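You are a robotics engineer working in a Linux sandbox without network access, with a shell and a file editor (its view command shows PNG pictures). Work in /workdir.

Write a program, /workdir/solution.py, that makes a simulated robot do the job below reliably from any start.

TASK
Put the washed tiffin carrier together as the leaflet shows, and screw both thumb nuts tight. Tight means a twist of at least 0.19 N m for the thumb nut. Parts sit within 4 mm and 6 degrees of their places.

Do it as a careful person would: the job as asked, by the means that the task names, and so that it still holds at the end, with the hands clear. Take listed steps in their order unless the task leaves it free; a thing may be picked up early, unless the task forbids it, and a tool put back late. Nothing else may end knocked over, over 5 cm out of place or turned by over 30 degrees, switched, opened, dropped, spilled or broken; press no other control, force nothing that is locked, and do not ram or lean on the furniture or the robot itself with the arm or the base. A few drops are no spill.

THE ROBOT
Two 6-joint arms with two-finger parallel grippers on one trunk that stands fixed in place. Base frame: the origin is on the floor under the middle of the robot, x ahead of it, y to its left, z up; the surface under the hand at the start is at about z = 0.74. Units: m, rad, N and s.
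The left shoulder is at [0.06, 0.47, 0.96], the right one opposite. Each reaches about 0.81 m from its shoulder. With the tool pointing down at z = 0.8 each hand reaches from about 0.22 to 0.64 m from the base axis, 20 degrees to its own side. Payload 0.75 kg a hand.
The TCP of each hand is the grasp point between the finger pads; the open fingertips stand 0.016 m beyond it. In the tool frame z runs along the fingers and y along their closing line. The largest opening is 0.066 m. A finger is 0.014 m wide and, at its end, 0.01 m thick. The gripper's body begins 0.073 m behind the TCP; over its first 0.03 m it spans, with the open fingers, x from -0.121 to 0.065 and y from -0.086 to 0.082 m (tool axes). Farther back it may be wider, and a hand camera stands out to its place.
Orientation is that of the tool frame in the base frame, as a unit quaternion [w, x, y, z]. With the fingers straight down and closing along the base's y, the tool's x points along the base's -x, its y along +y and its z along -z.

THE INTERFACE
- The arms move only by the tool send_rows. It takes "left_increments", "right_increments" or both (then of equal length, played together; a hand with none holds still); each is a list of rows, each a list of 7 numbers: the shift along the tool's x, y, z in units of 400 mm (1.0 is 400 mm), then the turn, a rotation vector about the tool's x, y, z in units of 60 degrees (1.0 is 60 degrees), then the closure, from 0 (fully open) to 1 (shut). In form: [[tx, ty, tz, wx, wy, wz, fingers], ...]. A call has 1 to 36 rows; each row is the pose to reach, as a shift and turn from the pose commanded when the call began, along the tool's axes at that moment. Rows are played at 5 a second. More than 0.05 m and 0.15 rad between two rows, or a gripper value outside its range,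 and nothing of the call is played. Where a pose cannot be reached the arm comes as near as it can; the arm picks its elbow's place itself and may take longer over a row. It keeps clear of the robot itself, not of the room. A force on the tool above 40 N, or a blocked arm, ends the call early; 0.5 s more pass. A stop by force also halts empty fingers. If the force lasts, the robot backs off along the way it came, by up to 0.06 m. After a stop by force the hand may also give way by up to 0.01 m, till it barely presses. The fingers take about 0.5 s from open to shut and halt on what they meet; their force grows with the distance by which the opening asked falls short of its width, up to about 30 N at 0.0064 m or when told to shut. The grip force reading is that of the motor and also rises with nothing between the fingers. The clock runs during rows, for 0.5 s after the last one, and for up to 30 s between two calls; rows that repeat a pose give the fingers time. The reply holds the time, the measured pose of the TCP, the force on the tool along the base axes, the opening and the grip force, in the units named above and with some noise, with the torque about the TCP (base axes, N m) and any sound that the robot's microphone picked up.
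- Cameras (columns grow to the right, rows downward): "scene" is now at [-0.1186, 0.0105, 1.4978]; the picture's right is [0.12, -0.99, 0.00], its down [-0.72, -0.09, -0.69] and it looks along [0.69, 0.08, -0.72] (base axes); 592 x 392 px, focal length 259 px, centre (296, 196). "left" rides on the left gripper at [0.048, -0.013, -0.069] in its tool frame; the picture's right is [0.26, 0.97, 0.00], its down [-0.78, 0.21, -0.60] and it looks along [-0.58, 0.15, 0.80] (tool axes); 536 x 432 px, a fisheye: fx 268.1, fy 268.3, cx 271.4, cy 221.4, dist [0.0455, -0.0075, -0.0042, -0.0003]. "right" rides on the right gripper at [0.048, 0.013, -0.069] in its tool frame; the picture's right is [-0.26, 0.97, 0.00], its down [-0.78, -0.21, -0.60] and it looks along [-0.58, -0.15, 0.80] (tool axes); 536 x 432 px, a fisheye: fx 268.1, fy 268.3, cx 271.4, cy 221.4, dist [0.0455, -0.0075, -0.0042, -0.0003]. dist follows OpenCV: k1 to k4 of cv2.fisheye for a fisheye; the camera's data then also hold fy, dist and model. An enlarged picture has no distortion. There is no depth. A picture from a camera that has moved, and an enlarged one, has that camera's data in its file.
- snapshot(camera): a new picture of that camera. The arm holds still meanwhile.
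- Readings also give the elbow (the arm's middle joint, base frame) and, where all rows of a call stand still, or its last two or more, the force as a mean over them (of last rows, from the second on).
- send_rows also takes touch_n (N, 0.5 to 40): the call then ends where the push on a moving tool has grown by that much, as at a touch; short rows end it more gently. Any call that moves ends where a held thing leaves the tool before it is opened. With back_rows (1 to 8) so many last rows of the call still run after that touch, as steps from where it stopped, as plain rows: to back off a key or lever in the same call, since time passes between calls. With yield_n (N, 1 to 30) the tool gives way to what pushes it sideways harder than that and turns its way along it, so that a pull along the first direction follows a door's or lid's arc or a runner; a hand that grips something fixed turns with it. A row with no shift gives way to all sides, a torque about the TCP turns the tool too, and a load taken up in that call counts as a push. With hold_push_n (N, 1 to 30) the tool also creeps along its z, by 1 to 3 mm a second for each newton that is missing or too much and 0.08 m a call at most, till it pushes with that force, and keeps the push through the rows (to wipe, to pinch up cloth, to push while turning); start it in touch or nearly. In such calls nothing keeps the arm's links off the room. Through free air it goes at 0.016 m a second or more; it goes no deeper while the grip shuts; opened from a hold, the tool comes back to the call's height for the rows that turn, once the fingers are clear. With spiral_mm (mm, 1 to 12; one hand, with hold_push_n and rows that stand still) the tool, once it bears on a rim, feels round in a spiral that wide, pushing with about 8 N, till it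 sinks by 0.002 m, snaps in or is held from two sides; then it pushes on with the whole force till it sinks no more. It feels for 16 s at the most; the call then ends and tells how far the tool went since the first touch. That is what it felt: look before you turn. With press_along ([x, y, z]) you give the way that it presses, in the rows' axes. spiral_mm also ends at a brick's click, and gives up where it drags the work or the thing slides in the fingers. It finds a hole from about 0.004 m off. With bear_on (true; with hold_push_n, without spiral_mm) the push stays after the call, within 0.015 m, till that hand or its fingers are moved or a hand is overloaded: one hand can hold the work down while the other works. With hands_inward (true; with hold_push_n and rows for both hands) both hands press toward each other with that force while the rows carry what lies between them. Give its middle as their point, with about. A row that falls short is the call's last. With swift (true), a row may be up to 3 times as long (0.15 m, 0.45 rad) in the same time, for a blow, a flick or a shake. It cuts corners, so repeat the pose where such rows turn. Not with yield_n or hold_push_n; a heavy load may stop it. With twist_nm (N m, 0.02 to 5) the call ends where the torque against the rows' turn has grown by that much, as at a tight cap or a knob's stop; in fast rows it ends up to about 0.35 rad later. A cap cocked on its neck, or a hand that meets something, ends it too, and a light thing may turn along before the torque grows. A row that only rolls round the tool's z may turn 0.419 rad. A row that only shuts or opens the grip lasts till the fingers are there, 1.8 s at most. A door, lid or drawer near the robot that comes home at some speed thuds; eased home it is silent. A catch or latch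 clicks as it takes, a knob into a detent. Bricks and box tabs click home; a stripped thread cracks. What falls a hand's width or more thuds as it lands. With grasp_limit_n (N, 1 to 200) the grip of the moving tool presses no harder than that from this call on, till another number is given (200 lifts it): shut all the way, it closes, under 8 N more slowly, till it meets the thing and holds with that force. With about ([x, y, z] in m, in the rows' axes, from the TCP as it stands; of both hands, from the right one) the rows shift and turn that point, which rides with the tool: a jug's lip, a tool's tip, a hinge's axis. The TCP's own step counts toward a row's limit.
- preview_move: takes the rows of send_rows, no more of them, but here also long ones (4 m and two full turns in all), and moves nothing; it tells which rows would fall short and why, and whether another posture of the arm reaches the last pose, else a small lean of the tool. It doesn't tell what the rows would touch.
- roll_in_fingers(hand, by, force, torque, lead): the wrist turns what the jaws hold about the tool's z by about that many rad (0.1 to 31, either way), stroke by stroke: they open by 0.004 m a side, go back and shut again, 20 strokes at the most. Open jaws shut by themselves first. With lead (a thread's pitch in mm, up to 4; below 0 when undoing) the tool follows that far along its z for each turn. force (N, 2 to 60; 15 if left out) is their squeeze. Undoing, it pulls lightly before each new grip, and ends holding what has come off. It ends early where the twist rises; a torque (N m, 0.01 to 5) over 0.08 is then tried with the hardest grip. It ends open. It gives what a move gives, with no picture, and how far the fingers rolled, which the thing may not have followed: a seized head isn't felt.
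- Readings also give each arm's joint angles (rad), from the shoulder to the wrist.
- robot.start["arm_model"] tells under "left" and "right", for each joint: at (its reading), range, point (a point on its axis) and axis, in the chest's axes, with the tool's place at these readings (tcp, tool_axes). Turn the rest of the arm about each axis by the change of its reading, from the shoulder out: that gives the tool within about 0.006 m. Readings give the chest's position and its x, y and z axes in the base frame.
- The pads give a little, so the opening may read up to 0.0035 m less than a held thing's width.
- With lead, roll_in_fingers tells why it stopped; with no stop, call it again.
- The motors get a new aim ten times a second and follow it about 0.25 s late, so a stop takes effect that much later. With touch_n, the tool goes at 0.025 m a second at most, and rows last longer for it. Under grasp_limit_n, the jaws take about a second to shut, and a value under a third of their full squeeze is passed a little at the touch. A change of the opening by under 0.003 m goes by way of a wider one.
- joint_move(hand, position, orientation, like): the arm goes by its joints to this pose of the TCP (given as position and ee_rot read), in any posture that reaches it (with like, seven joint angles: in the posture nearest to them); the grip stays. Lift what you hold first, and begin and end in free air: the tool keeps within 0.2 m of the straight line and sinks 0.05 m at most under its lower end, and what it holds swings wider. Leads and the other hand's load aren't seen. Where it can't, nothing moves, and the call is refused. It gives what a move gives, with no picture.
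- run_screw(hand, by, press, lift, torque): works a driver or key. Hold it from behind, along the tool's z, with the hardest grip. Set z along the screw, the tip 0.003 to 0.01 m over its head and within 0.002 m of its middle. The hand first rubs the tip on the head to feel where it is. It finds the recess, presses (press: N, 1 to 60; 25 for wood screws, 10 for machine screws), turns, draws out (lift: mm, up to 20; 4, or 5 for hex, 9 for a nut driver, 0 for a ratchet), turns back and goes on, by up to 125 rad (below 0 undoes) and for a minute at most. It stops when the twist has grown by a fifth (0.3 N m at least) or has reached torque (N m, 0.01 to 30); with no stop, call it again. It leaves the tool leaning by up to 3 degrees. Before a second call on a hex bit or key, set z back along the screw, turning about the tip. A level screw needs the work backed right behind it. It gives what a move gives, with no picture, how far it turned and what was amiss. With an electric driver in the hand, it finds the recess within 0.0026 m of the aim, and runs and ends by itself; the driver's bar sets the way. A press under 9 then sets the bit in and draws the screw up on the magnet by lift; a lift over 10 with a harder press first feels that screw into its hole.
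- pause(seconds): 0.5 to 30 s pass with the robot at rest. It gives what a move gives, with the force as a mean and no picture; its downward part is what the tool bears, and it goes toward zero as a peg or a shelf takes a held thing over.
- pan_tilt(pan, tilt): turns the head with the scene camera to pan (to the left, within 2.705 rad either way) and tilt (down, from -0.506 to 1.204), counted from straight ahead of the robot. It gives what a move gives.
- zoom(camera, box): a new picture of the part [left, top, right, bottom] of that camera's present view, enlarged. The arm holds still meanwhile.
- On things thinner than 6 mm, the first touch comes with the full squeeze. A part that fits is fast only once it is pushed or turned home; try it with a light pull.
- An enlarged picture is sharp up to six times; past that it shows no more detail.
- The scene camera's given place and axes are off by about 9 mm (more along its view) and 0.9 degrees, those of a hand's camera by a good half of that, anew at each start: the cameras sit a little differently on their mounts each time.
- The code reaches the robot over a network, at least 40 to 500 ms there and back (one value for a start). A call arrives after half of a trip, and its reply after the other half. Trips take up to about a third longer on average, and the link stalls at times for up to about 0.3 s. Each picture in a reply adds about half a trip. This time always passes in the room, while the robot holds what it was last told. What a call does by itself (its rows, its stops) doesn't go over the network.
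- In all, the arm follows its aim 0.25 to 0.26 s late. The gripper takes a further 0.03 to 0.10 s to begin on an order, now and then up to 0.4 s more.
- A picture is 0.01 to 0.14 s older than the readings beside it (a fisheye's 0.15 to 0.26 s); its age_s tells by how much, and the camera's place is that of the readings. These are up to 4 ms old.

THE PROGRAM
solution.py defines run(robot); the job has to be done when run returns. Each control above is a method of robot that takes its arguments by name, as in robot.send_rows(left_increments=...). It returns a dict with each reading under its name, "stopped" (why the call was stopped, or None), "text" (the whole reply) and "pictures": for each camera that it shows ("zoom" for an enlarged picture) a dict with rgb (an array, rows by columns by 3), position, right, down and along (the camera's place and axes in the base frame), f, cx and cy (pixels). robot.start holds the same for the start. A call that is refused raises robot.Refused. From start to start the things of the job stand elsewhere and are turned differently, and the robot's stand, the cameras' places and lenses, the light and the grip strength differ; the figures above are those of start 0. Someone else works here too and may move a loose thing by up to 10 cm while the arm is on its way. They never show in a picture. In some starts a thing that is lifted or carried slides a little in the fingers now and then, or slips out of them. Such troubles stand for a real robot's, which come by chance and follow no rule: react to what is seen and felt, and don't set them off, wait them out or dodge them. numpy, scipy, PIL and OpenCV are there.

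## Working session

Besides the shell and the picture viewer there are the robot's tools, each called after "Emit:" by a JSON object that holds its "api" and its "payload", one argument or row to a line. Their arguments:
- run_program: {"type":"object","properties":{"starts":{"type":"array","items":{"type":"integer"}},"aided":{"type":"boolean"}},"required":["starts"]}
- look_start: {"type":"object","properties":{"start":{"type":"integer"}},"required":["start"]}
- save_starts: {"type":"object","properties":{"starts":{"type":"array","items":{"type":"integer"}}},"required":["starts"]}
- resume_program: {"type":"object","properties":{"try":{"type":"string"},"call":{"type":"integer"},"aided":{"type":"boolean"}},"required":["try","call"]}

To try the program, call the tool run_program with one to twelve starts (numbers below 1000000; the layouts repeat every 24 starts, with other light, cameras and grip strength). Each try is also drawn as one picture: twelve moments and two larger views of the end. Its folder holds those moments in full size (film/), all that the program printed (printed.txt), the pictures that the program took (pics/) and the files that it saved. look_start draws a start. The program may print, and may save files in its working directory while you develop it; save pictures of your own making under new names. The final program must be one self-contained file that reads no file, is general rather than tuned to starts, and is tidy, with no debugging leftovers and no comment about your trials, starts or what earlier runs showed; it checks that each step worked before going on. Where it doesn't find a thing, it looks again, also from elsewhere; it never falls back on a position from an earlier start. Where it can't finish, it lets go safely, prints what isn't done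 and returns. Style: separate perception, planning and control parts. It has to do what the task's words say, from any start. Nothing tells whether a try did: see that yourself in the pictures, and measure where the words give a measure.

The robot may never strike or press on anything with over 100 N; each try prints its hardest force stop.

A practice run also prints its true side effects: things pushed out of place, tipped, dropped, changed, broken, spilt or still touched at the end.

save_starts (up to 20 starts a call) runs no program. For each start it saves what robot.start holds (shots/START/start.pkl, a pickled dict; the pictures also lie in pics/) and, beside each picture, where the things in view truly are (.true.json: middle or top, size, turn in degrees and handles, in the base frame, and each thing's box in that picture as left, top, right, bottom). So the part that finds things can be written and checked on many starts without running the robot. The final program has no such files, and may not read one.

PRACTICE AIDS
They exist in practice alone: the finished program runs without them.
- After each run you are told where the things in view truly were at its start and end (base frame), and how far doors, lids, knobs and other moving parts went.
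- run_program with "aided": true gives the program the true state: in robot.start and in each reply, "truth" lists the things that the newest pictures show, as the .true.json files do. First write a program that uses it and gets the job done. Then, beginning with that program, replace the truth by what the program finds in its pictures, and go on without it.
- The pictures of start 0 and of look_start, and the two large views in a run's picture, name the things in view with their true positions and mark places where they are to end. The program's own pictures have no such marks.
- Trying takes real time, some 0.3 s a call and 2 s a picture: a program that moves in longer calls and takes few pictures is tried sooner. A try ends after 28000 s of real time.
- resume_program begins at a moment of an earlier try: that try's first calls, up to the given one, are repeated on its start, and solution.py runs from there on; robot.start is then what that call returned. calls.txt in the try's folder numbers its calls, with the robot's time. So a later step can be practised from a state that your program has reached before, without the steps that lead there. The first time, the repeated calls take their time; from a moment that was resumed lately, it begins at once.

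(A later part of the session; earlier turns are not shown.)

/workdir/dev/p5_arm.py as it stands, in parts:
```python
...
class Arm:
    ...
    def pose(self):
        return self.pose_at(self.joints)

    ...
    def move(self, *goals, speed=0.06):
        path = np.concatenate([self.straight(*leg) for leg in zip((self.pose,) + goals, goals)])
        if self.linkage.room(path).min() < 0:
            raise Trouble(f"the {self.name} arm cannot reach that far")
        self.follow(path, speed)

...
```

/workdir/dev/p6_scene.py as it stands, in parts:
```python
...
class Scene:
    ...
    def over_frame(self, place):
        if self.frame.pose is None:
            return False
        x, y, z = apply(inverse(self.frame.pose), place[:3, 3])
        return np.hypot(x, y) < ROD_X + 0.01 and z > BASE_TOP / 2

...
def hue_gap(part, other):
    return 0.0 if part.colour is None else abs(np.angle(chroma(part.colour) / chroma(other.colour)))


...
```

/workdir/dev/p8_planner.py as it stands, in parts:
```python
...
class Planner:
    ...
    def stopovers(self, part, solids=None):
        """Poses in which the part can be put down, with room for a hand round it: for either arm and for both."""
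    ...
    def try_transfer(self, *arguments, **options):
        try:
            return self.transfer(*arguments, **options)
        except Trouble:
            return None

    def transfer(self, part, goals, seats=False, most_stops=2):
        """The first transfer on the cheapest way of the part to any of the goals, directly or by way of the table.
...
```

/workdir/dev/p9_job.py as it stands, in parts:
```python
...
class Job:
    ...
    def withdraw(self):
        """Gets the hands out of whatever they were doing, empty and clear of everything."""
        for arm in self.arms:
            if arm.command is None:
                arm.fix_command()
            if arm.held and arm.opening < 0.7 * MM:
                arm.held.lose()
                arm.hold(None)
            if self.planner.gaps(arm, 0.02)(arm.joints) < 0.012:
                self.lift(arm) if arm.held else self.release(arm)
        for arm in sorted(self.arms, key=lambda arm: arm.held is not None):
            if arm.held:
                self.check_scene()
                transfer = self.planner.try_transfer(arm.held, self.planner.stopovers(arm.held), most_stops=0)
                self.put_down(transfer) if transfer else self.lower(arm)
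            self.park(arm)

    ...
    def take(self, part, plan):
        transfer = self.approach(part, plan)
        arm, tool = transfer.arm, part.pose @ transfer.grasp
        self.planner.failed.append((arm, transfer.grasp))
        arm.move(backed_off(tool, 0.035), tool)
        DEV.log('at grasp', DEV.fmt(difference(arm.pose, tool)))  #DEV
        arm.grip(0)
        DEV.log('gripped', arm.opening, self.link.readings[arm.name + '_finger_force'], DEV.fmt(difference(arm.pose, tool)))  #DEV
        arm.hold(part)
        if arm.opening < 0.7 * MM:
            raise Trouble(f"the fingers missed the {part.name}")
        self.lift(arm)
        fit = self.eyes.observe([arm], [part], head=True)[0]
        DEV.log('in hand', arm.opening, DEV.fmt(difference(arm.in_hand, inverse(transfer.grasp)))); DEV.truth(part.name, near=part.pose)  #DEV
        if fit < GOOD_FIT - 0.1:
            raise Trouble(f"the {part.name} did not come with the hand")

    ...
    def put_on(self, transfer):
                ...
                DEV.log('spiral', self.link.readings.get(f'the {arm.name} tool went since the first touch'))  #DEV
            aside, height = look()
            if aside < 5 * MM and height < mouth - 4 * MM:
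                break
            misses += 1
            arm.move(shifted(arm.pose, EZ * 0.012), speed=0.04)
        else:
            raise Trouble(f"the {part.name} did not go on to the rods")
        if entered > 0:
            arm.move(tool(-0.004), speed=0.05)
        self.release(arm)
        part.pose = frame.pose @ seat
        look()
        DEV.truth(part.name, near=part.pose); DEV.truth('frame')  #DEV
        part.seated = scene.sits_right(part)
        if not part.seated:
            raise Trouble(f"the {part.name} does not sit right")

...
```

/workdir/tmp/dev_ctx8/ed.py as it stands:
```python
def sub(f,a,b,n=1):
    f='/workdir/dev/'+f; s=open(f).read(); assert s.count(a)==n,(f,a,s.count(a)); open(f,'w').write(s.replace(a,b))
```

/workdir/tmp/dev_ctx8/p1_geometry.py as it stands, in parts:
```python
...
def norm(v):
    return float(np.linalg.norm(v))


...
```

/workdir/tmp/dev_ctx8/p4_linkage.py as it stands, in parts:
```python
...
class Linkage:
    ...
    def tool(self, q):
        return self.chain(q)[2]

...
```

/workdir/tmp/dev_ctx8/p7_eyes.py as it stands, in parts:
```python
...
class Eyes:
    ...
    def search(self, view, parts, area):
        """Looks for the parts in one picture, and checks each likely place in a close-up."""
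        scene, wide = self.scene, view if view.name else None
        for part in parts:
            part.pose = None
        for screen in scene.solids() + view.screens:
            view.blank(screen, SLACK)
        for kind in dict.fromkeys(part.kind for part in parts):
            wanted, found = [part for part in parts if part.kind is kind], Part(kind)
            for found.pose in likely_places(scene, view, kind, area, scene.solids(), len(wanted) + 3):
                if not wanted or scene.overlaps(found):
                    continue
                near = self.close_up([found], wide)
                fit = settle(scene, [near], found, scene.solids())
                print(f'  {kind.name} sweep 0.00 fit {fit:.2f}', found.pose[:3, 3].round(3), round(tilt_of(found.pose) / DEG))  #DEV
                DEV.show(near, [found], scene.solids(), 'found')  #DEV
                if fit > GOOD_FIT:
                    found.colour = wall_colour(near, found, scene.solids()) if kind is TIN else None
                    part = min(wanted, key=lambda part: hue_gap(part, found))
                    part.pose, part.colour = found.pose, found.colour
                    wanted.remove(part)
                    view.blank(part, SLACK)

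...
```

View /workdir/tmp/m.png

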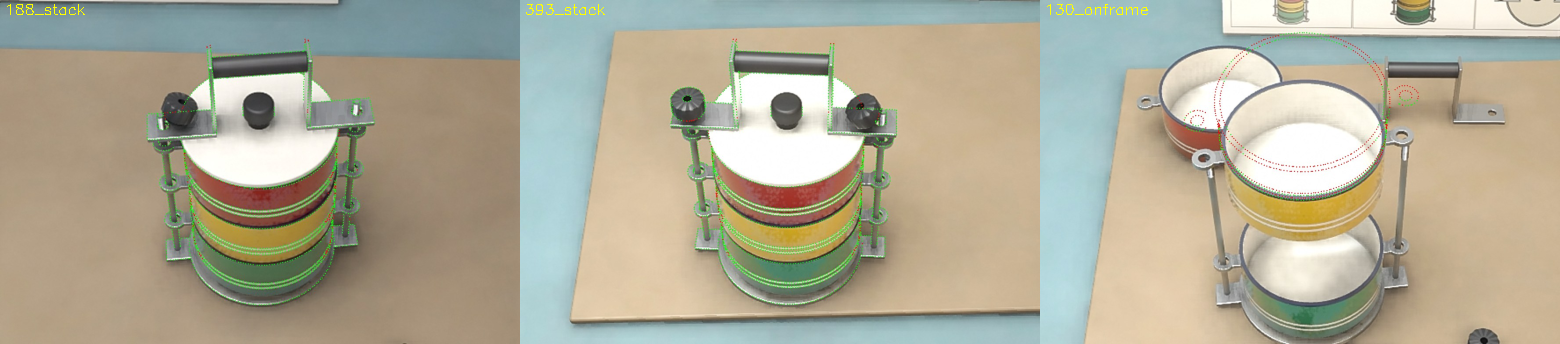

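```bash
cd /workdir/dev; cat p5_arm.py; cat st.py
```

```text
from p3_parts import *  #DEV
from p4_linkage import *  #DEV
from scipy.spatial.distance import cdist

# ======================================================================================
# Control 1: one arm. It learns from its camera where its tool truly is, and leads its
# soft joints by as much as weight and friction hold them back.
# ======================================================================================


class Trouble(Exception):
    """A step did not work out."""


class Resistance(Trouble):
    """A turn was ended by the twist at which it was to stop."""


class Link:
    """The robot's controls, with the newest readings."""

    def __init__(self, robot):
        self.robot, self.readings = robot, dict(robot.start)

    def call(self, control, **arguments):
        try:
            reply = getattr(self.robot, control)(**arguments)
        except self.robot.Refused as refusal:
            raise Trouble(f"{control} was refused: {refusal}")
        self.readings.update(reply)
        self.calls = getattr(self, 'calls', 0) + 1  #DEV
        return reply


class ReadingError:
    """The nudge from the tool's read pose to its true one, as a Gaussian process over the postures."""

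    DEVIATIONS = np.r_[[1.2 * DEG] * 3, [2.5 * DEG] * 3,           # offsets of the joints
                       0.15 * DEG, 0.15 * DEG, 1.5 * DEG,          # their give under weight, per N m
                       0.01, 0.01, 0.004, 0.2 * DEG, 0.2 * DEG, DEG,   # offset of the scene camera's frame
                       [MM] * 3, [0.3 * DEG] * 3]                  # error left in the hand camera's mount
    LOCAL = np.diag(np.r_[[1.2 * MM] * 3, [0.3 * DEG] * 3] ** 2)

    def __init__(self, linkage):
        self.linkage = linkage
        self.postures, self.rows, self.errors, self.noises = [], [], [], []
        self.load = 0.0
        self.weights = np.zeros(len(self.DEVIATIONS))

    def features(self, q):
        jacobian, tool = self.linkage.jacobian(q), self.linkage.tool(q)
        rigid = np.tile(np.eye(6), q.shape[:-1] + (1, 1))
        rigid[..., :3, 3:] = np.swapaxes(cross(np.eye(3), tool[..., None, :3, 3]), -1, -2)
        own = np.zeros_like(rigid)
        own[..., :3, :3] = own[..., 3:, 3:] = tool[..., :3, :3]
        give = (jacobian * self.linkage.weight(q, self.load)[..., None, :])[..., [1, 2, 4]]
        return np.concatenate([jacobian, give, rigid, own], -1) * self.DEVIATIONS

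    def _kinship(self, postures):
        return np.exp(-cdist(postures, self.postures) / 0.6)

    def _local(self, postures):
        return np.kron(self._kinship(postures), self.LOCAL)

    def learn(self, q, error, noise):
        self.postures.append(q), self.rows.extend(self.features(q)), self.errors.extend(error), self.noises.append(noise)
        rows = np.array(self.rows)
        self._inverse = np.linalg.inv(rows @ rows.T + self._local(np.array(self.postures)) + block_diag(*self.noises))
        self._pulls = self._inverse @ self.errors
        self.weights = rows.T @ self._pulls

    def at(self, q):
        """The expected nudge for each of the postures."""
        nudge = self.features(q) @ self.weights
        if self.postures:
            nudge += (self._kinship(q.reshape(-1, 6)) @ self._pulls.reshape(-1, 6) @ self.LOCAL).reshape(q.shape)
        return nudge

    def covariance(self, q):
        rows = self.features(q)
        prior = rows @ rows.T + self.LOCAL
        if not self.postures:
            return prior
        between = rows @ np.array(self.rows).T + self._local(q[None])
        return prior - between @ self._inverse @ between.T


class Arm:
    SAG = np.array([0, 2.9, 3.0, 11, 10, 0]) * 1e-3                # rad per N m of weight
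    FRICTION = np.array([5.2, 3.0, 3.0, 2.5, 2.2, 4.8]) * 1e-3     # rad
    LOAD_FRICTION = np.array([0, 1.4, 1.6, 2.5, 0, 0]) * 1e-3      # rad per N m of weight

    def __init__(self, link, name):
        self.link, self.name, self.side = link, name, 1 if name == "left" else -1
        self.linkage = Linkage(link.readings["arm_model"][name], link.readings["chest position"])
        self.error = ReadingError(self.linkage)
        self.given_mount = self.mount = inverse(self.reading) @ View(link.readings["pictures"][name]).given
        self.command, self.closure = None, 0.0      # the command is None while it is not known
        self.held, self.in_hand = None, None

    @property
    def reading(self):
        w, x, y, z = self.link.readings[self.name + "_ee_rot"]
        return pose(self.link.readings[self.name + "_position"], Rotation.from_quat([x, y, z, w]).as_matrix())

    @property
    def opening(self):
        return max(0.0, self.link.readings[self.name + "_gripper_width"])

    twist = property(lambda self: -float(self.reading[:3, 2] @ self.link.readings[self.name + "_wrist_torque"]))  #DEV
    @property
    def joints(self):
        return self.linkage.joints(self.reading)

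    @property
    def pose(self):
        return self.pose_at(self.joints)

    def pose_at(self, q):
        """Where the tool truly is at these joint readings."""
        return nudged(self.linkage.tool(q), self.error.at(q))

    def joints_for(self, goal):
        """The joint readings at which the tool truly is at the goal."""
        q = self.linkage.joints(goal)
        for _ in range(2):
            q = self.linkage.joints(nudged(goal, -self.error.at(q)))
        return q

    def hand(self, opening=None):
        return hand_shape(round((self.opening if opening is None else opening) / MM), self.side)

    def solids(self, q=None, opening=None):
        """The hand, the forearm and the upper arm in the present posture, or in any number of others."""
        q = np.atleast_2d(self.joints if q is None else q)
        elbow, wrist, _, axes = self.linkage.chain(q)
        links = [pose(elbow, axes_from(axes[:, 1], unit(end - elbow))) for end in (wrist, self.linkage.shoulder)]
        return [Node(place, self.hand(opening)) for place in self.pose_at(q)] + [Node(place, LINK) for place in np.concatenate(links)]

    def trunk_room(self, q, opening=None):
        """How far the hand stays outside the zone round the trunk, which the robot keeps it out of by its readings."""
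        tools = self.linkage.tool(q)
        x, _, z = np.moveaxis(tools[..., :3, :3] @ self.hand(opening).skin.T + tools[..., :3, 3:], -2, 0)
        return np.hypot(np.maximum(x - TRUNK_FRONT, 0), np.maximum(z - TRUNK_TOP, 0)).min() - 10 * MM

    def fix_command(self):
        """Makes the commanded pose known exactly, by commanding outright the one that holds the arm where it is."""
        q = self.joints
        self.command = self.linkage.tool(q + self.SAG * self.linkage.weight(q, self.error.load))
        x, y, z, w = Rotation.from_matrix(self.command[:3, :3]).as_quat().tolist()
        self.link.call("joint_move", hand=self.name, position=self.command[:3, 3].tolist(), orientation=[w, x, y, z],
                       like=list(self.link.readings[self.name + "_joint angles"]))

    def play(self, commands, closures=None, **options):
        """Sends the poses as rows, with the present closure unless one is given for each."""
        closures = np.full(len(commands), self.closure) if closures is None else np.array(closures, float)
        for chunk in np.array_split(np.arange(len(commands)), 1 + (len(commands) - 1) // 36):
            relative = inverse(self.command) @ commands[chunk]
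            rows = np.c_[relative[:, :3, 3] / 0.4, rotvec(relative) / (60 * DEG), closures[chunk]]
            reply = self.link.call("send_rows", **{self.name + "_increments": rows.tolist()}, **options)
            self.command, self.closure = commands[chunk[-1]], closures[chunk[-1]]
            if self.held:
                self.held.pose = self.pose @ self.in_hand
            if hindrance := reply["stopped"] or next((key for key in reply if "out of reach" in key), None):
                self.command = None
                raise (Resistance if "torque grew" in hindrance else Trouble)(f"the {self.name} arm was stopped: {hindrance}")

    def follow(self, path, speed=0.16, **options):
        """Runs from the present posture through the postures of the path, and eases in at its end."""
        path = np.r_[self.joints[None], path]
        path = resampled(path, np.abs(np.diff(path, axis=0)).max(1) / 0.02)
        tools = self.linkage.tool(path)
        steps = difference(tools[1:], tools[:-1])
        lengths = np.maximum(np.linalg.norm(steps[:, :3], axis=1) / (0.2 * speed), np.linalg.norm(steps[:, 3:], axis=1) / 0.11)
        rows = resampled(path, lengths, ease=True)[1:]
        moves = np.diff(np.r_[path[:1], rows], axis=0)
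        sliding = np.sign(moves) * (np.abs(rows - path[0]).max(0) > 0.0008)
        rows, sliding = np.r_[rows, rows[-1:], rows[-1:]], np.r_[sliding, sliding[-1:], np.zeros((1, 6))]
        weight = self.linkage.weight(rows, self.error.load)
        leads = self.SAG * weight + sliding * (self.FRICTION + self.LOAD_FRICTION * np.abs(weight))
        self.play(self.linkage.tool(rows + leads), **options)

    def straight(self, start, goal):
        """The postures along a straight line between two poses."""
        step = difference(goal, start)
        count = int(max(norm(step[:3]) / 0.01, norm(step[3:]) / 0.1)) + 1
        return self.joints_for(nudged(start, np.outer(np.arange(1, count + 1) / count, step)))

    def move(self, *goals, speed=0.06):
        path = np.concatenate([self.straight(*leg) for leg in zip((self.pose,) + goals, goals)])
        if self.linkage.room(path).min() < 0:
            raise Trouble(f"the {self.name} arm cannot reach that far")
        self.follow(path, speed)

    def grip(self, opening, **options):
        self.closure = float(np.clip(1 - opening / WIDEST, 0, 1))
        self.play(np.array([self.command] * 2), **options)

    def feel_for_hole(self):
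        """Presses what the hand holds straight down and feels round till it sinks."""
        self.link.call("send_rows", **{self.name + "_increments": [[0, 0, 0, 0, 0, 0, self.closure]] * 4},
                       hold_push_n=4, spiral_mm=4, press_along=(-self.command[2, :3]).tolist())
        self.fix_command()
        self.held.pose = self.pose @ self.in_hand

    def hold(self, part):
        """Notes that the hand now carries the part, or nothing."""
        self.error.load = part.kind.mass if part else 0.0
        self.held, self.in_hand = part, part and inverse(self.pose) @ part.pose


def resampled(path, lengths, ease=False):
    """Points along a path whose legs have these lengths, at most one unit apart."""
    along = np.r_[0, np.cumsum(lengths + 1e-9)]
    if ease:
        count = int(along[-1]) + 4
        pace = np.minimum(1, np.minimum(0.45 * np.arange(1, count + 1), 0.3 * np.arange(count, 0, -1) - 0.15))
        marks = np.r_[0, np.cumsum(pace)] / pace.sum() * along[-1]
    else:
        marks = np.union1d(along, np.arange(along[-1]))
    return np.stack([np.interp(marks, along, values) for values in path.T], 1)
import os; os.environ['OMP_NUM_THREADS']=os.environ['OPENBLAS_NUM_THREADS']='1'
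import sys,time,pickle; from p9_job import *; from dbg import fmt,overlay
np.set_printoptions(linewidth=200,suppress=True,precision=3)
def at(run,call):
    """The job as it stood at a checkpoint, on the tape."""
    os.makedirs('/workdir/tmp/st',exist_ok=True); os.chdir('/workdir/tmp/st'); R=DEV.Replay('/workdir/runs/'+run); job=Job(R); DEV.JOB[0]=None
    DEV.restore(job,pickle.load(open(f'/workdir/runs/{run}/state{call}.pkl','rb'))); seek(job,call); job.ready=True; return job
def seek(job,call):
    R=job.link.robot; R.i=job.link.calls=call
    for n,a,r in R.T[1:call+1]: job.link.readings.update({k:v for k,v in r.items() if k!='pictures'})
def why(job,part,place,lift=LIFT,top=6):
    S=job.scene; P=job.planner; g=grasps_for(part.kind); c=P._hold_costs((place@g.poses)[None],np.array([lift]))[:,0]+g.costs/2; ob=Obstacles(S,S.solids(part))
    print(part.name,place[:3,3].round(3),'axis',place[:3,2].round(2),'reachable',np.isfinite(c).sum(1))
    for a,arm in enumerate(job.arms):
        ks=np.argsort(c[a])[:np.isfinite(c[a]).sum()]
        cr=np.array([P._crowding(arm,ob,Node(place,part.shape),place@g.poses[k],g.openings[k],lift,False) for k in ks])
        print(' ',arm.name,'clear',np.isfinite(cr).sum(),[(int(k),round(float(c[a,k]),2),round(float(x),2),round(tilt_of(place@g.poses[k]@pose(rotation=DOWN))/DEG)) for k,x in zip(ks,cr) if np.isfinite(x)][:top])
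        rows=[]
        for k,x in zip(ks,cr):
            if np.isinf(x):
                sol=arm.solids(arm.joints_for(np.array([place@g.poses[k],backed_off(place@g.poses[k])])),g.openings[k])
                L=[(getattr(o,'name','furn'),round(min(clearance(n,o) for n in sol)*1000)) for o in S.solids(part)]; L=[l for l in L if l[1]<5]
                fl=round(min((apply(n.pose,n.shape.skin)[:,2]-S.level(apply(n.pose,n.shape.skin),0.002)).min() for n in sol)*1000)
                rows.append((-min([l[1] for l in L]+[fl]),int(k),round(tilt_of(place@g.poses[k]@pose(rotation=DOWN))/DEG),L,fl))
        for r in sorted(rows)[:3]: print('     ',r[1:])
```

```bash
cd /workdir/dev; cat p2_vision.py
```

```text
from p1_geometry import *  #DEV
from functools import cached_property, lru_cache
from scipy.spatial import ConvexHull

# ======================================================================================
# Perception 1: edge models of rigid things, fitted to any number of pictures at once.
# ======================================================================================

CONTOUR = 2


class Shape:
    """The edges that a thing shows and the solids with which it hides things, in its own frame.

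    An edge sample has a point, a tangent, a direction to one of its sides, a weight, and a
    shade: +1 if the picture gets brighter toward that side, -1 if darker, 0 if either may be,
    and CONTOUR for a dark thing's edge that shows only where the background lies on that side.
    """

    def __init__(self, spacing=1.0 * MM, mesh=7 * MM):
        self.spacing, self.mesh = spacing, mesh
        self.samples = np.zeros((0, 11))
        self.limbs, self.walls, self.discs, self.hulls = [], [], [], []
        self.facets = np.zeros((0, 3, 3))

    @staticmethod
    def _rows(points, tangents, sides, shade, weight):
        n = len(points)
        return np.c_[points, np.broadcast_to(tangents, (n, 3)), np.broadcast_to(sides, (n, 3)),
                     np.full(n, shade), np.full(n, weight)]

    def _line(self, a, b, side, shade, weight):
        a, b = np.asarray(a, float), np.asarray(b, float)
        n = max(2, int(norm(b - a) / self.spacing))
        return self._rows(a + np.outer((np.arange(n) + 0.5) / n, b - a), unit(b - a), side, shade, weight)

    def line(self, a, b, side=EZ, shade=0, weight=1.0):
        self.samples = np.r_[self.samples, self._line(a, b, side, shade, weight)]

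    def path(self, corners, weight=1.0):
        for a, b in zip(corners, corners[1:]):
            self.line(a, b, weight=weight)

    def circle(self, centre, radius, shade=0, weight=1.0, arc=(0, 2 * np.pi), side=None):
        n = max(16, int(radius * (arc[1] - arc[0]) / self.spacing))
        angle = arc[0] + (np.arange(n) + 0.5) / n * (arc[1] - arc[0])
        out = np.c_[np.cos(angle), np.sin(angle), np.zeros(n)]
        rows = self._rows(centre + radius * out, cross(EZ, out), out if side is None else side, shade, weight)
        self.samples = np.r_[self.samples, rows]

    def limb(self, a, b, radius, shade=0, weight=1.0):
        """The two outlines of a round bar, which depend on where it is seen from."""
        self.limbs.append((np.asarray(a, float), np.asarray(b, float), radius, shade, weight))

    def cylinder(self, centre, radius, low, high, lid=True, bore=0.0):
        self.walls.append((np.asarray(centre, float), radius, low, high))
        self.discs += [(np.asarray(centre, float), radius, z, bore) for z in ((low, high) if lid else (low,))]

    def hull(self, corners):
        hull = ConvexHull(corners)
        self.hulls.append(np.unique(hull.equations.round(7), axis=0))
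        self.facets = np.r_[self.facets, hull.points[hull.simplices]]

    def box(self, low, high):
        self.hull([(x, y, z) for x in (low[0], high[0]) for y in (low[1], high[1]) for z in (low[2], high[2])])

    @cached_property
    def skin(self):
        """Points spread over the surfaces of the solids."""
        points = []
        for facet in self.facets:
            n = int(np.ptp(facet, axis=0).max() / self.mesh) + 1
            u, v = np.mgrid[:n + 1, :n + 1].reshape(2, -1)
            points.append((np.c_[u, v, n - u - v][u + v <= n] / n) @ facet)
        steps = lambda low, high: np.linspace(low, high, int((high - low) / self.mesh) + 2)
        rings = [(centre, radius, z) for centre, radius, low, high in self.walls for z in steps(low, high)]
        rings += [(centre, r, z) for centre, radius, z, _ in self.discs for r in steps(0, radius)[::2]]
        for centre, radius, z in rings:
            angle = np.linspace(0, 2 * np.pi, int(2 * np.pi * radius / self.mesh) + 4)
            points.append(np.c_[centre + radius * np.c_[np.cos(angle), np.sin(angle)], np.full(len(angle), z)])
        points = np.concatenate(points)
        return points[np.unique(np.round(points / (0.6 * self.mesh)), axis=0, return_index=True)[1]]

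    @cached_property
    def corners(self):
        return np.unique(self.facets.reshape(-1, 3), axis=0)

    @cached_property
    def radius(self):
        return float(np.linalg.norm(self.skin, axis=1).max())

    def distance(self, points):
        """How far the nearest of the points stays outside the solids; never more than the true distance."""
        gaps = [(points @ planes[:, :3].T + planes[:, 3]).max(1) for planes in self.hulls]
        gaps += [np.maximum(np.linalg.norm(points[:, :2] - centre, axis=1) - radius,
                            np.maximum(low - points[:, 2], points[:, 2] - high))
                 for centre, radius, low, high in self.walls]
        return float(np.min(gaps, initial=np.inf))

    def edges(self, eye):
        rows = [self.samples]
        for a, b, radius, shade, weight in self.limbs:
            axis = unit(b - a)
            toward = eye - a - axis * ((eye - a) @ axis)
            sine = min(radius / norm(toward), 0.99)
            for sign in (1, -1):
                out = unit(toward) * sine + sign * cross(axis, unit(toward)) * np.sqrt(1 - sine ** 2)
                rows.append(self._line(a + radius * out, b + radius * out, out, shade, weight))
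        return np.concatenate(rows)

    def hides(self, eye, points):
        """Which of the points lie behind a solid as seen from the eye."""
        ray = points - eye
        end = 1 - 0.8 * MM / np.linalg.norm(ray, axis=1)
        hidden = np.zeros(len(points), bool)
        with np.errstate(divide="ignore", invalid="ignore"):
            for centre, radius, low, high in self.walls:
                start = eye[:2] - centre
                a, b = (ray[:, :2] ** 2).sum(1), ray[:, :2] @ start
                root = np.sqrt(b * b - a * (start @ start - radius ** 2))
                for t in ((-b - root) / a, (-b + root) / a):
                    z = eye[2] + t * ray[:, 2]
                    hidden |= (t > 0) & (t < end) & (z > low) & (z < high)
            for centre, radius, z, bore in self.discs:
                t = (z - eye[2]) / ray[:, 2]
                out = np.hypot(*(eye[:2] - centre + t[:, None] * ray[:, :2]).T)
                hidden |= (t > 0) & (t < end) & (out >= bore) & (out < radius)
            for planes in self.hulls:
                slope = ray @ planes[:, :3].T
                t = -(planes[:, :3] @ eye + planes[:, 3]) / slope
                enter = np.where(slope < 0, t, 0).max(1).clip(0)
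                leave = np.where(slope >= 0, t, 1).min(1)
                hidden |= enter < np.minimum(leave, end)
        return hidden


class Node:
    """Something with a pose to be estimated: a camera, or a thing with a shape."""

    def __init__(self, place, shape=None):
        self.pose, self.shape = place, shape


class Rider:
    """A shape that moves with a node."""

    def __init__(self, carrier, offset, shape):
        self.carrier, self.offset, self.shape = carrier, offset, shape

    @property
    def pose(self):
        return self.carrier.pose @ self.offset


def hidden_by(screens, eye, points):
    """Which of the points lie behind any of the screens as seen from the eye."""
    hidden = np.zeros(len(points), bool)
    for screen in screens if len(points) else ():
        back = inverse(screen.pose)
        hidden |= screen.shape.hides(apply(back, eye), apply(back, points))
    return hidden


class View:
    """One picture with its lens, and the node that stands for its camera. A whole picture bears its camera's name."""

    def __init__(self, picture, camera=None, name=None):
        self.rgb, self.name = np.asarray(picture["rgb"]), name
        self.given = pose(picture["position"], orthonormal(np.c_[picture["right"], picture["down"], picture["along"]]))
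        self.camera = camera or Node(self.given)
        self.focal = np.array([picture["f"], picture.get("fy", picture["f"])])
        self.centre = np.array([picture["cx"], picture["cy"]]) - 0.5
        self.fisheye = np.asarray(picture["dist"], float) if picture.get("model") == "fisheye" else None
        self.size = np.array(self.rgb.shape[1::-1])
        self.image = cv2.GaussianBlur(self.rgb.astype(np.float32), (0, 0), 0.7)
        self.screens = []       # what hides things in this picture alone
        self._maps = {}

    @property
    def eye(self):
        return self.camera.pose[:3, 3]

    def pixels(self, local):
        """Picture places of points that are given in the camera's frame."""
        if self.fisheye is None:
            return self.centre + self.focal * local[..., :2] / np.maximum(local[..., 2:], 1e-4)
        radius = np.linalg.norm(local[..., :2], axis=-1, keepdims=True) + 1e-9
        angle = np.minimum(np.arctan2(radius, local[..., 2:]), 1.4)
        bent = angle * np.polyval(np.r_[self.fisheye[::-1], 1], angle ** 2)
        return self.centre + self.focal * local[..., :2] * bent / radius

    def project(self, points):
        return self.pixels(apply(inverse(self.camera.pose), points))

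    def rays(self, pixels):
        flat = (np.asarray(pixels, float) - self.centre) / self.focal
        if self.fisheye is not None:
            bent = np.linalg.norm(flat, axis=-1, keepdims=True) + 1e-9
            angle = bent
            for _ in range(6):
                angle = bent / np.polyval(np.r_[self.fisheye[::-1], 1], angle ** 2)
            flat = flat / bent * np.tan(np.minimum(angle, 1.5))
        return unit(np.concatenate([flat, np.ones(flat.shape[:-1] + (1,))], -1)) @ self.camera.pose[:3, :3].T

    def on_level(self, pixels, height):
        rays = self.rays(pixels)
        return self.eye + rays * ((height - self.eye[2]) / np.minimum(rays[..., 2:], -1e-3))

    def contains(self, pixels, margin=3):
        inside = ((pixels > margin) & (pixels < self.size - 1 - margin)).all(-1)
        if self.fisheye is not None:
            inside &= np.linalg.norm((pixels - self.centre) / self.focal, axis=-1) < 1.08
        return inside

    def scale(self, point):
        """Pixels per metre at that point."""
        return self.focal[0] / norm(point - self.eye)

    def colours(self, pixels):
        grid = np.asarray(pixels, np.float32)
        flat = grid.reshape(-1, grid.shape[-2], 2)
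        found = cv2.remap(self.image, flat, None, cv2.INTER_LINEAR, borderMode=cv2.BORDER_REPLICATE)
        return found.reshape(grid.shape[:-1] + (3,))

    def edge_maps(self, slack):
        """How well each pixel bears out an edge within slack pixels: [shade known, direction, row, column]."""
        slack = int(round(slack))
        if slack not in self._maps:
            smooth = cv2.GaussianBlur(self.image, (0, 0), 0.7)
            gx, gy = (cv2.Sobel(smooth, cv2.CV_32F, *order) / 8 for order in ((1, 0), (0, 1)))
            xx, xy, yy = (gx * gx).sum(2), (gx * gy).sum(2), (gy * gy).sum(2)
            gx, gy, total = gx.sum(2), gy.sum(2), xx + yy + 1e-3
            strength = 255 * total / (total + EDGE_FLOOR ** 2)
            disc = cv2.getStructuringElement(cv2.MORPH_ELLIPSE, (2 * slack + 1,) * 2)
            widened = lambda m: cv2.GaussianBlur(cv2.dilate(m, disc), (0, 0), 0.5 + 0.5 * slack)
            maps = np.zeros((2, DIRECTIONS) + total.shape, np.uint8)
            for k in range(DIRECTIONS // 2):
                c, s = (np.float32(v) for v in heading(2 * np.pi * k / DIRECTIONS)[:2])
                along = (strength * ((c * c * xx + 2 * c * s * xy + s * s * yy) / total) ** 8).astype(np.uint8)
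                rising = c * gx + s * gy > 0
                maps[0, k] = maps[0, k + DIRECTIONS // 2] = widened(along)
                maps[1, k], maps[1, k + DIRECTIONS // 2] = widened(along * rising), widened(along * ~rising)
            maps[:, :, [0, -1]] = maps[:, :, :, [0, -1]] = UNSEEN
            self._maps = {slack: maps}
        return self._maps[slack]

    def window(self, pixels, margin):
        """The corners of the part of the picture that holds the pixels."""
        return np.clip([pixels.min(0) - margin, pixels.max(0) + margin], 0, self.size).astype(int)

    def busy(self, point, radius, slack):
        """Whether edges that run crosswise to each other show near the point."""
        (left, top), (right, bottom) = self.window(self.project(point[None]), radius * self.scale(point))
        strongest = self.edge_maps(slack)[0, :, top:bottom, left:right].max((1, 2), initial=0)
        return np.minimum(strongest, np.roll(strongest, DIRECTIONS // 4)).max() > 2 * UNSEEN

    def blank(self, thing, slack):
        """Takes what the thing covers out of the edge maps."""
        (left, top), (right, bottom) = self.window(self.project(apply(thing.pose, thing.shape.skin)), 12)
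        if right - left < 2 or bottom - top < 2:
            return
        probes = np.mgrid[top:bottom:2, left:right:2][::-1].transpose(1, 2, 0)
        far = self.eye + 3 * self.rays(probes).reshape(-1, 3)
        covered = hidden_by([thing], self.eye, far).reshape(probes.shape[:2]).astype(np.uint8)
        covered = cv2.dilate(cv2.resize(covered, (right - left, bottom - top)), np.ones((2 * slack + 5,) * 2))
        self.edge_maps(slack)[:, :, top:bottom, left:right][:, :, covered > 0] = UNSEEN


EDGE_FLOOR = 5.0        # colour change per pixel at which an edge counts by half
DIRECTIONS = 24
INDEPENDENT = 60        # samples of one outline beyond this many tell little that is new
UNSEEN = 50             # what a place counts in the edge maps, out of 255, where it cannot be seen


class Outline:
    """The edge samples of one thing that one view should show, and the picture's edges near them."""

    def __init__(self, view, thing, screens, gap=3.0, margin=3):
        self.view, self.thing = view, thing
        rows = thing.shape.edges(apply(inverse(thing.pose), view.eye))
        pixels = view.project(apply(thing.pose, rows[:, :3]))
        travelled = np.cumsum(np.r_[0, np.linalg.norm(np.diff(pixels, axis=0), axis=1).clip(0, gap)])
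        rows = rows[view.contains(pixels, margin) & (np.diff(np.floor(travelled / gap + 1e-6), prepend=-1) > 0)]
        world = apply(thing.pose, rows[:, :3])
        hidden = hidden_by({thing, *screens, *(view.screens if margin > 0 else ())}, view.eye, world)
        contour = rows[:, 9] == CONTOUR
        if contour.any():
            eye = apply(inverse(thing.pose), view.eye)
            hidden[contour] |= thing.shape.hides(eye, 2 * (rows[contour, :3] + 0.5 * MM * rows[contour, 6:9]) - eye)
        self.rows = rows[~hidden]
        self.weight = self.rows[:, 10]
        self.pixels, self.normals, self.shade = self.seen_at(inverse(view.camera.pose) @ thing.pose)

    def __len__(self):
        return len(self.rows)

    def seen_at(self, relative):
        """Pixels, edge normals and expected shading for one or many poses of the thing in the camera's frame."""
        turn = np.swapaxes(relative[..., :3, :3], -1, -2)
        points = self.rows[:, :3] @ turn + relative[..., None, :3, 3]
        pixels = self.view.pixels(points)
        along, aside = (self.view.pixels(points + 1e-4 * self.rows[:, k:k + 3] @ turn) - pixels for k in (3, 6))
        normals = unit(along[..., ::-1] * [1, -1])
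        return pixels, normals, self.rows[:, 9] * np.sign((aside * normals).sum(-1))

    def _cells(self, pixels, normals, shade):
        """Where the samples are to be looked up in the flattened edge maps."""
        angle = np.arctan2(normals[..., 1], normals[..., 0]) + np.pi * (shade < 0)
        layer = np.round(angle / (2 * np.pi) * DIRECTIONS).astype(int) % DIRECTIONS + DIRECTIONS * (shade != 0)
        u, v = np.moveaxis(np.round(pixels).astype(int), -1, 0)
        return (layer * self.view.size[1] + v) * self.view.size[0] + u

    def _agreement(self, cells, slack):
        share = self.weight / (255 * self.weight.sum() + 1e-9)
        return self.view.edge_maps(slack).take(cells, mode="clip") @ share.astype(np.float32)

    def scores(self, relatives, slack):
        """The share of the outline that the picture bears out, for each of the poses."""
        scores = []
        for chunk in np.array_split(relatives, 1 + len(relatives) * len(self) // 100000):
            pixels, normals, shade = self.seen_at(chunk)
            scores.append(self._agreement(self._cells(pixels.clip(0, self.view.size - 1), normals, shade), slack))
        return np.concatenate(scores)

    def slid(self, shifts, slack):
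        """The same for shifts of the whole outline across the picture."""
        shifts = np.round(shifts).astype(int) @ (1, self.view.size[0])
        return self._agreement(self._cells(self.pixels, self.normals, self.shade) + shifts[:, None], slack)

    def search(self, reach):
        """Notes the edges that cross each sample's normal within reach pixels."""
        steps = np.arange(-np.ceil(reach) - 2, np.ceil(reach) + 2.1, 0.5)
        across = self.pixels[:, None] + steps[:, None] * self.normals[:, None]
        aside = self.normals[:, None, ::-1] * [1, -1]
        profile = sum(self.view.colours(across + k * aside) for k in (-1.2, 0, 1.2)) / 3
        change = profile[:, 2:] - profile[:, :-2]
        slope = np.linalg.norm(change, axis=2)
        left, middle, right = slope[:, :-2], slope[:, 1:-1], slope[:, 2:]
        peak = (middle >= left) & (middle > right) & (change[:, 1:-1].sum(2) * self.shade[:, None] >= 0)
        self.offsets = steps[2:-2] + 0.25 * (left - right) / np.minimum(left - 2 * middle + right, -1e-6) * peak
        best = (middle * peak).max(1, keepdims=True)
        self.strength = peak * middle ** 2 / (middle ** 2 + EDGE_FLOOR ** 2 + 0.1 * best ** 2)

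    def pulls(self, blur):
        """Per sample: the way to the likeliest edge in pixels, the belief in it, and its change with the point."""
        back = inverse(self.view.camera.pose)
        world = apply(self.thing.pose, self.rows[:, :3])
        local = apply(back, world)
        pixels = self.view.pixels(local)
        gap = self.offsets - ((pixels - self.pixels) * self.normals).sum(1)[:, None]
        likely = self.strength * np.exp(-0.5 * (gap / blur) ** 2)
        total = likely.sum(1)
        gradient = np.stack([((self.view.pixels(local + 1e-5 * axis) - pixels) * self.normals).sum(1) / 1e-5
                             for axis in back[:3, :3].T], 1)
        return (likely * gap).sum(1) / (total + 1e-9), total / (total + 0.15), gradient, world

    def support(self, blur=1.2):
        """The share of the outline that has an edge of the picture right on it."""
        if not len(self):
            return 0.0
        self.search(3 * blur)
        return float(self.pulls(blur)[1] @ self.weight / self.weight.sum())


def spread(shift, turn):
    """The stiffness of a belief that a pose is right within these deviations (per axis or for all)."""
    return np.diag(1 / np.r_[np.broadcast_to(shift, 3), np.broadcast_to(turn, 3)] ** 2)


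def adjust(views, things, beliefs, screens=(), reaches=(8, 4, 2), before=None):
    """Moves the nodes in beliefs, {node: stiffness}, till the things' edges lie on those of the pictures.

    The beliefs are about the present poses, or about those given in before, where a Rider ties
    a node to another one. Returns each node's covariance.
    """
    slots = {node: slice(6 * i, 6 * i + 6) for i, node in enumerate(beliefs)}
    before = {node: (before or {}).get(node, node.pose) for node in beliefs}
    for reach in reaches:
        outlines = [Outline(view, thing, [*things, *screens]) for view in views for thing in things
                    if thing in slots or view.camera in slots]
        outlines = [outline for outline in outlines if len(outline)]
        for outline in outlines:
            outline.search(reach * 1.5)
        for blur in np.maximum(reach * np.array([0.6, 0.5, 0.4, 0.33, 0.33]), 0.8):
            normal, pull = np.zeros((6 * len(slots),) * 2), np.zeros(6 * len(slots))
            for node, slot in slots.items():
                expected, rows = before[node], np.eye(len(pull))[slot]
                if isinstance(expected, Rider):
                    rows[:, slots[expected.carrier]] = -lever(node.pose[:3, 3] - expected.carrier.pose[:3, 3])
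                    expected = expected.pose
                normal += rows.T @ beliefs[node] @ rows
                pull += rows.T @ beliefs[node] @ difference(expected, node.pose)
            for outline in outlines:
                gap, belief, gradient, world = outline.pulls(blur)
                jacobian = np.zeros((len(gap), len(pull)))
                for node, sign in ((outline.thing, 1), (outline.view.camera, -1)):
                    if node in slots:
                        jacobian[:, slots[node]] = sign * np.c_[gradient, cross(world - node.pose[:3, 3], gradient)]
                noise = blur ** 2 + (0.4 * MM) ** 2 * (gradient ** 2).sum(1)
                weight = outline.weight * belief
                weighted = jacobian.T * (weight / noise / (1 + weight.sum() / INDEPENDENT))
                normal += weighted @ jacobian
                pull += weighted @ gap
            step = np.linalg.solve(normal, pull)
            for node, slot in slots.items():
                node.pose = nudged(node.pose, step[slot])
    covariance = np.linalg.inv(normal)
    return {node: covariance[slot, slot] for node, slot in slots.items()}


def grid(*axes):
    """All steps that combine the given values along the six axes of a nudge."""
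    return np.stack(np.meshgrid(*[np.atleast_1d(a).astype(float) for a in axes], indexing="ij"), -1).reshape(-1, 6)


def span(half, step):
    return np.arange(-int(half / step), int(half / step) + 1) * step


def best_step(views, things, node, steps, slack, screens=(), penalty=0.0):
    """Moves the node, a thing or a camera, by the step that fits the pictures best; returns that score."""
    places = nudged(node.pose, steps)
    total, weight = np.zeros(len(steps)), 1e-9
    for view in views:
        for thing in things:
            outline = Outline(view, thing, [*things, *screens], gap=max(6.0, 2.5 * slack))
            if len(outline):
                relative = (inverse(view.camera.pose) @ places if thing is node else inverse(places) @ thing.pose)
                total += outline.scores(relative, slack) * outline.weight.sum()
                weight += outline.weight.sum()
    best = np.argmax(total / weight - penalty)
    node.pose = places[best]
    return float(total[best] / weight)


def likeliest_step(views, things, node, covariance, screens=()):
    """Moves the node to the best of many poses drawn from its belief, first coarsely and then finely."""
    start, root = node.pose, np.linalg.cholesky(covariance)
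    draws = np.r_[np.zeros((1, 6)), np.random.default_rng(0).normal(size=(1200, 6))] @ root.T
    for width, slack in ((1.4, 6), (0.4, 3)):
        off = np.linalg.solve(root, (difference(node.pose, start) + width * draws).T)
        best_step(views, things, node, width * draws, slack, screens, penalty=0.002 * (off ** 2).sum(0))
```

```bash
cd /workdir/dev; python - <<'E'
from ed import sub
sub('p9_job.py','''        if entered > 0:
            arm.move(tool(-0.004), speed=0.05)''','''        if entered > 0:
            lead[:] = 0
            arm.move(tool(-0.004), speed=0.05)''')
sub('p9_job.py','''                transfer = self.planner.try_transfer(arm.held, self.planner.stopovers(arm.held), most_stops=0)
''','''                transfer = (self.planner.try_transfer(arm.held, self.planner.stopovers(arm.held), most_stops=0) or
                            self.planner.try_transfer(arm.held, arm.held.origin[None], most_stops=0))
''')
sub('p9_job.py','''        self.planner.failed.append((arm, transfer.grasp))
''','''        self.planner.failed.append((arm, transfer.grasp))
        if part.origin is None or not self.scene.over_frame(part.pose):
            part.origin = part.pose
''')
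sub('p7_eyes.py','''        scene, wide = self.scene, view if view.name else None
        for part in parts:
            part.pose = None''','''        scene, wide = self.scene, view if view.name else None
        last_seen = {part: part.pose[:3, 3] for part in parts if part.pose is not None}
        for part in parts:
            part.pose = None''')
sub('p7_eyes.py','''                    part = min(wanted, key=lambda part: hue_gap(part, found))
                    part.pose, part.colour = found.pose, found.colour
''','''                    unmoved = [part for part in wanted if part in last_seen and norm(last_seen[part] - found.pose[:3, 3]) < 0.03]
                    part = min(unmoved or wanted, key=lambda part: hue_gap(part, found))
                    part.pose, part.colour = found.pose, found.colour if part.seat is None else part.colour
''')
E
sed -n 14,26p p6_scene.py; cat p3_parts.py | sed -n 1,135p; ls /workdir/runs/038_start100/state*.pkl /workdir/runs/038_start46/state*.pkl | xargs -n1 basename | tr '\n' ' '; grep -n "on frame" /workdir/runs/038_start100/log.txt /workdir/runs/038_start46/log.txt | head -20
```

```text
    """One part of the carrier; its pose is None until it has been found."""

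    def __init__(self, kind):
        super().__init__(None, kind.shape)
        self.kind, self.name, self.colour = kind, kind.name, None
        self.seat, self.seated = None, False        # its place in the frame's axes, and whether it is there
        self.held_out = []                          # whether a nut stood up to the full twist, each time it was turned

    def lose(self):
        """Forgets where the part is."""
        self.pose, self.seated, self.held_out = None, False, []

    def belief(self, shift, turn):
from p2_vision import *  #DEV

# ======================================================================================
# Perception 2: the shapes of the carrier's parts, of the furniture and of the hands.
# A part's frame lies in the middle of its underside, with x through its two holes.
# ======================================================================================

ROD_X, ROD_TOP, BASE_TOP = 74.1 * MM, 181 * MM, 5 * MM
RIM_TOP, LUG_LOW, LUG_TOP, TIN_PITCH = 54.3 * MM, 40 * MM, 43.9 * MM, 50 * MM
LID_TOP, KNOB_TOP = 9 * MM, 32 * MM
FOOT_TOP, BAR_Z = 3 * MM, 61.7 * MM
NUT_TOP, NUT_MIDDLE, NUT_RADIUS, NUT_GRIP = 17 * MM, 11.5 * MM, 12.7 * MM, 23 * MM
THREAD_START, THREAD_PITCH = 175 * MM, 1 * MM
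BOARD_SIZE = np.array([0.36, 0.66, 0.01])
TABLE_TOP, TRUNK_FRONT, TRUNK_TOP = 0.74, 0.15, 0.89
LEAFLET_FACE = np.array([(-0.0965, 0.21, 0.009), (-0.0965, -0.21, 0.009), (0.056, -0.21, 0.265), (0.056, 0.21, 0.265)])
FINGER_TIP, WIDEST = 17 * MM, 66 * MM


def mm(*values):
    return np.array(values, float) * MM


def base_shape():
    shape = Shape()
    shape.circle(EZ * BASE_TOP, 63.9 * MM)
    shape.cylinder((0, 0), 63.4 * MM, 0, 4.7 * MM)
    return shape


def frame_shape():
    shape = base_shape()
    for k in (1, -1):
        rod = EX * k * ROD_X
        shape.path([mm(k * 64, 11, 5), mm(k * 84, 11, 5), mm(k * 84, -11, 5), mm(k * 64, -11, 5)])
        shape.limb(rod + mm(0, 0, 8), rod + mm(0, 0, 164), 2.65 * MM)
        shape.limb(rod + mm(0, 0, 166), rod + mm(0, 0, 180), 3.0 * MM, weight=3)
        shape.circle(rod + EZ * ROD_TOP, 2.3 * MM, weight=2)
        shape.cylinder(rod[:2], 2.4 * MM, 0, ROD_TOP - 0.5 * MM)
        shape.box(mm(k * 64, -10.6, 0), mm(k * 83.6, 10.6, 4.6))
    return shape


def tin_shape():
    shape = Shape()
    shape.circle(EZ * RIM_TOP, 57.05 * MM, shade=-1)
    shape.circle(EZ * RIM_TOP, 60.85 * MM, shade=1, weight=0.5)
    shape.limb(mm(0, 0, 8), mm(0, 0, 40), 60.25 * MM)
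    for z in (19.3, 25.3):
        for k in (1, -1):
            shape.circle(mm(0, 0, z - 1.3 * k), 60.25 * MM, shade=k, weight=0.5, side=EZ)
    shape.cylinder((0, 0), 58.8 * MM, 3 * MM, 53.5 * MM, lid=False)
    for k in (1, -1):
        lug = EX * k * ROD_X
        for face in (lug + EZ * LUG_LOW, lug + EZ * LUG_TOP):
            shape.circle(face, 4.5 * MM, weight=3)
            shape.circle(face, 9 * MM, weight=3, arc=np.arccos(k) + np.array([-2.4, 2.4]))
        shape.cylinder(lug[:2], 8.6 * MM, LUG_LOW + 0.4 * MM, LUG_TOP - 0.4 * MM, bore=4.9 * MM)
    return shape


def lid_shape():
    shape = Shape()
    shape.circle(EZ * LID_TOP, 61 * MM, shade=-1)
    for z in (18, 30.3):
        shape.circle(mm(0, 0, z), 11.85 * MM, shade=CONTOUR, weight=2)
    shape.limb(mm(0, 0, 18), mm(0, 0, 30), 11.85 * MM, shade=1, weight=2)
    shape.cylinder((0, 0), 11.4 * MM, LID_TOP, 30 * MM)
    shape.cylinder((0, 0), 60.5 * MM, 5.5 * MM, LID_TOP - 0.4 * MM)
    return shape


def handle_shape():
    shape = Shape()
    for k in (1, -1):
        shape.path([mm(k * 38, 13, 3), mm(k * 86, 13, 3), mm(k * 86, -13, 3), mm(k * 38, -13, 3)])
        shape.circle(EX * k * ROD_X + EZ * FOOT_TOP, 4.05 * MM, weight=2)
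        shape.path([mm(k * 36.5, 13, 4), mm(k * 36.5, 13, 72), mm(k * 36.5, -13, 72), mm(k * 36.5, -13, 4)], weight=0.6)
        shape.path([mm(k * 34.2, 13, 4), mm(k * 34.2, 13, 72), mm(k * 34.2, -13, 72), mm(k * 34.2, -13, 4)], weight=0.6)
        shape.box(mm(k * 34.5, -12.7, 0), mm(k * 36.2, 12.7, 71.7))
        shape.box(mm(k * 36.2, -12.7, 0), mm(k * 85.7, 12.7, 2.7))
    shape.limb(mm(-33, 0, 0) + EZ * BAR_Z, mm(33, 0, 0) + EZ * BAR_Z, 7.7 * MM, shade=1, weight=2)
    shape.hull([mm(x, 7.3 * np.cos(a), 7.3 * np.sin(a)) + EZ * BAR_Z for x in (34, -34) for a in np.arange(12) * 30 * DEG])
    return shape


def nut_shape():
    shape = Shape(spacing=0.6 * MM, mesh=4 * MM)
    for z in (5.5, 16.7):
        shape.circle(mm(0, 0, z), NUT_RADIUS, shade=CONTOUR)
    shape.limb(mm(0, 0, 6), mm(0, 0, 16), NUT_RADIUS + 0.2 * MM, shade=1)
    shape.circle(EZ * NUT_TOP, 3.3 * MM, shade=1, weight=3)
    shape.circle(mm(0, 0, 0), 3.3 * MM, shade=1)
    shape.circle(mm(0, 0, 0.2), 7.5 * MM, shade=CONTOUR)
    shape.limb(mm(0, 0, 0.5), mm(0, 0, 5), 7.5 * MM, shade=1)
    shape.cylinder((0, 0), 12.2 * MM, 5.8 * MM, 16.6 * MM)
    shape.cylinder((0, 0), 7.1 * MM, 0.4 * MM, 5.8 * MM)
    return shape


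def board_shape():
    """The board's frame lies in the middle of its top."""
    shape = Shape(spacing=3 * MM, mesh=0.1)
    shape.path([BOARD_SIZE * (x, y, 0) / 2 for x, y in ((1, 1), (-1, 1), (-1, -1), (1, -1), (1, 1))])
    shape.box(BOARD_SIZE * (-0.49, -0.49, -1), BOARD_SIZE * (0.49, 0.49, -0.1))
    return shape


def leaflet_shape():
    shape = Shape(spacing=3 * MM, mesh=20 * MM)
    middle = LEAFLET_FACE.mean(0)
    for a, b in zip(LEAFLET_FACE, np.roll(LEAFLET_FACE, 1, 0)):
        shape.line(a, b, side=unit(middle - (a + b) / 2), shade=1)
    inset = LEAFLET_FACE * (1, 0.99, 0.99) + mm(2, 0, 0)
    shape.hull(np.r_[inset, [mm(x, y, 0) for x in (-94, 96) for y in (208, -208)]])
    return shape


def trunk_shape():
    shape = Shape(spacing=3 * MM, mesh=20 * MM)
    shape.line((TRUNK_FRONT, -0.35, TRUNK_TOP), (TRUNK_FRONT, 0.35, TRUNK_TOP))
    shape.box((0.08, -0.56, 0.72), (TRUNK_FRONT, 0.56, TRUNK_TOP))
    return shape


class Kind:
    """A sort of part. Its rests are the poses in which it lies still on a level spot at the origin,
    each with the turn after which it looks the same again (0 if it is round). It is sought by its mark."""

    def __init__(self, name, mass, shape, *rests, mark=None):
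        self.name, self.mass, self.shape, self.rests, self.mark = name, mass, shape, rests, mark or shape
        self.round = not rests[0][1]

    def stances(self, step, spin=False):
        """The rests at all the turns that look different; with spin, a round rest is turned too."""
state104.pkl state135.pkl state298.pkl state441.pkl state46.pkl state472.pkl state514.pkl state546.pkl state578.pkl state660.pkl state88.pkl states.pkl state119.pkl state152.pkl state188.pkl state222.pkl state254.pkl state301.pkl state355.pkl state41.pkl state85.pkl states.pkl /workdir/runs/038_start100/log.txt:329: 549.4 #218 on frame tin (0.3501764677639749, 848) (array([0.00386524, 0.00235643, 0.13387763]), 0.1362354642312479)
/workdir/runs/038_start100/log.txt:581:1156.0 #431 on frame tin (0.7192944424093188, 1038) (array([-0.01079121,  0.00100059,  0.00326091]), 0.13334491384321176)
/workdir/runs/038_start100/log.txt:971:1880.8 #701 on frame nut (0.4848993351420791, 89) (array([ 0.00095101,  0.00556804, -0.00327353]), 0.18756580161050018)
/workdir/runs/038_start46/log.txt:211: 362.9 #141 on frame tin (0.820919854606843, 978) (array([0.00070866, 0.00218682, 0.00147358]), 0.0024379091518516136)
/workdir/runs/038_start46/log.txt:499: 810.7 #342 on frame nut (0.42010132770588327, 86) (array([-0.0047283 ,  0.00137584, -0.00027601]), 0.060527508901965885)
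/workdir/runs/038_start46/log.txt:649:1076.4 #447 on frame nut (0.4332570402833607, 83) (array([-0.00581206,  0.00036172, -0.00164145]), 0.07511723617062821)
/workdir/runs/038_start46/log.txt:665:1096.7 #459 on frame nut (0.4380482339024338, 83) (array([-0.00573273,  0.00040205, -0.00214742]), 0.07784628725769352)
/workdir/runs/038_start46/log.txt:681:1118.0 #471 on frame nut (0.40864645892581614, 83) (array([-0.00594145,  0.00052481, -0.00180748]), 0.0693983649442629)
```

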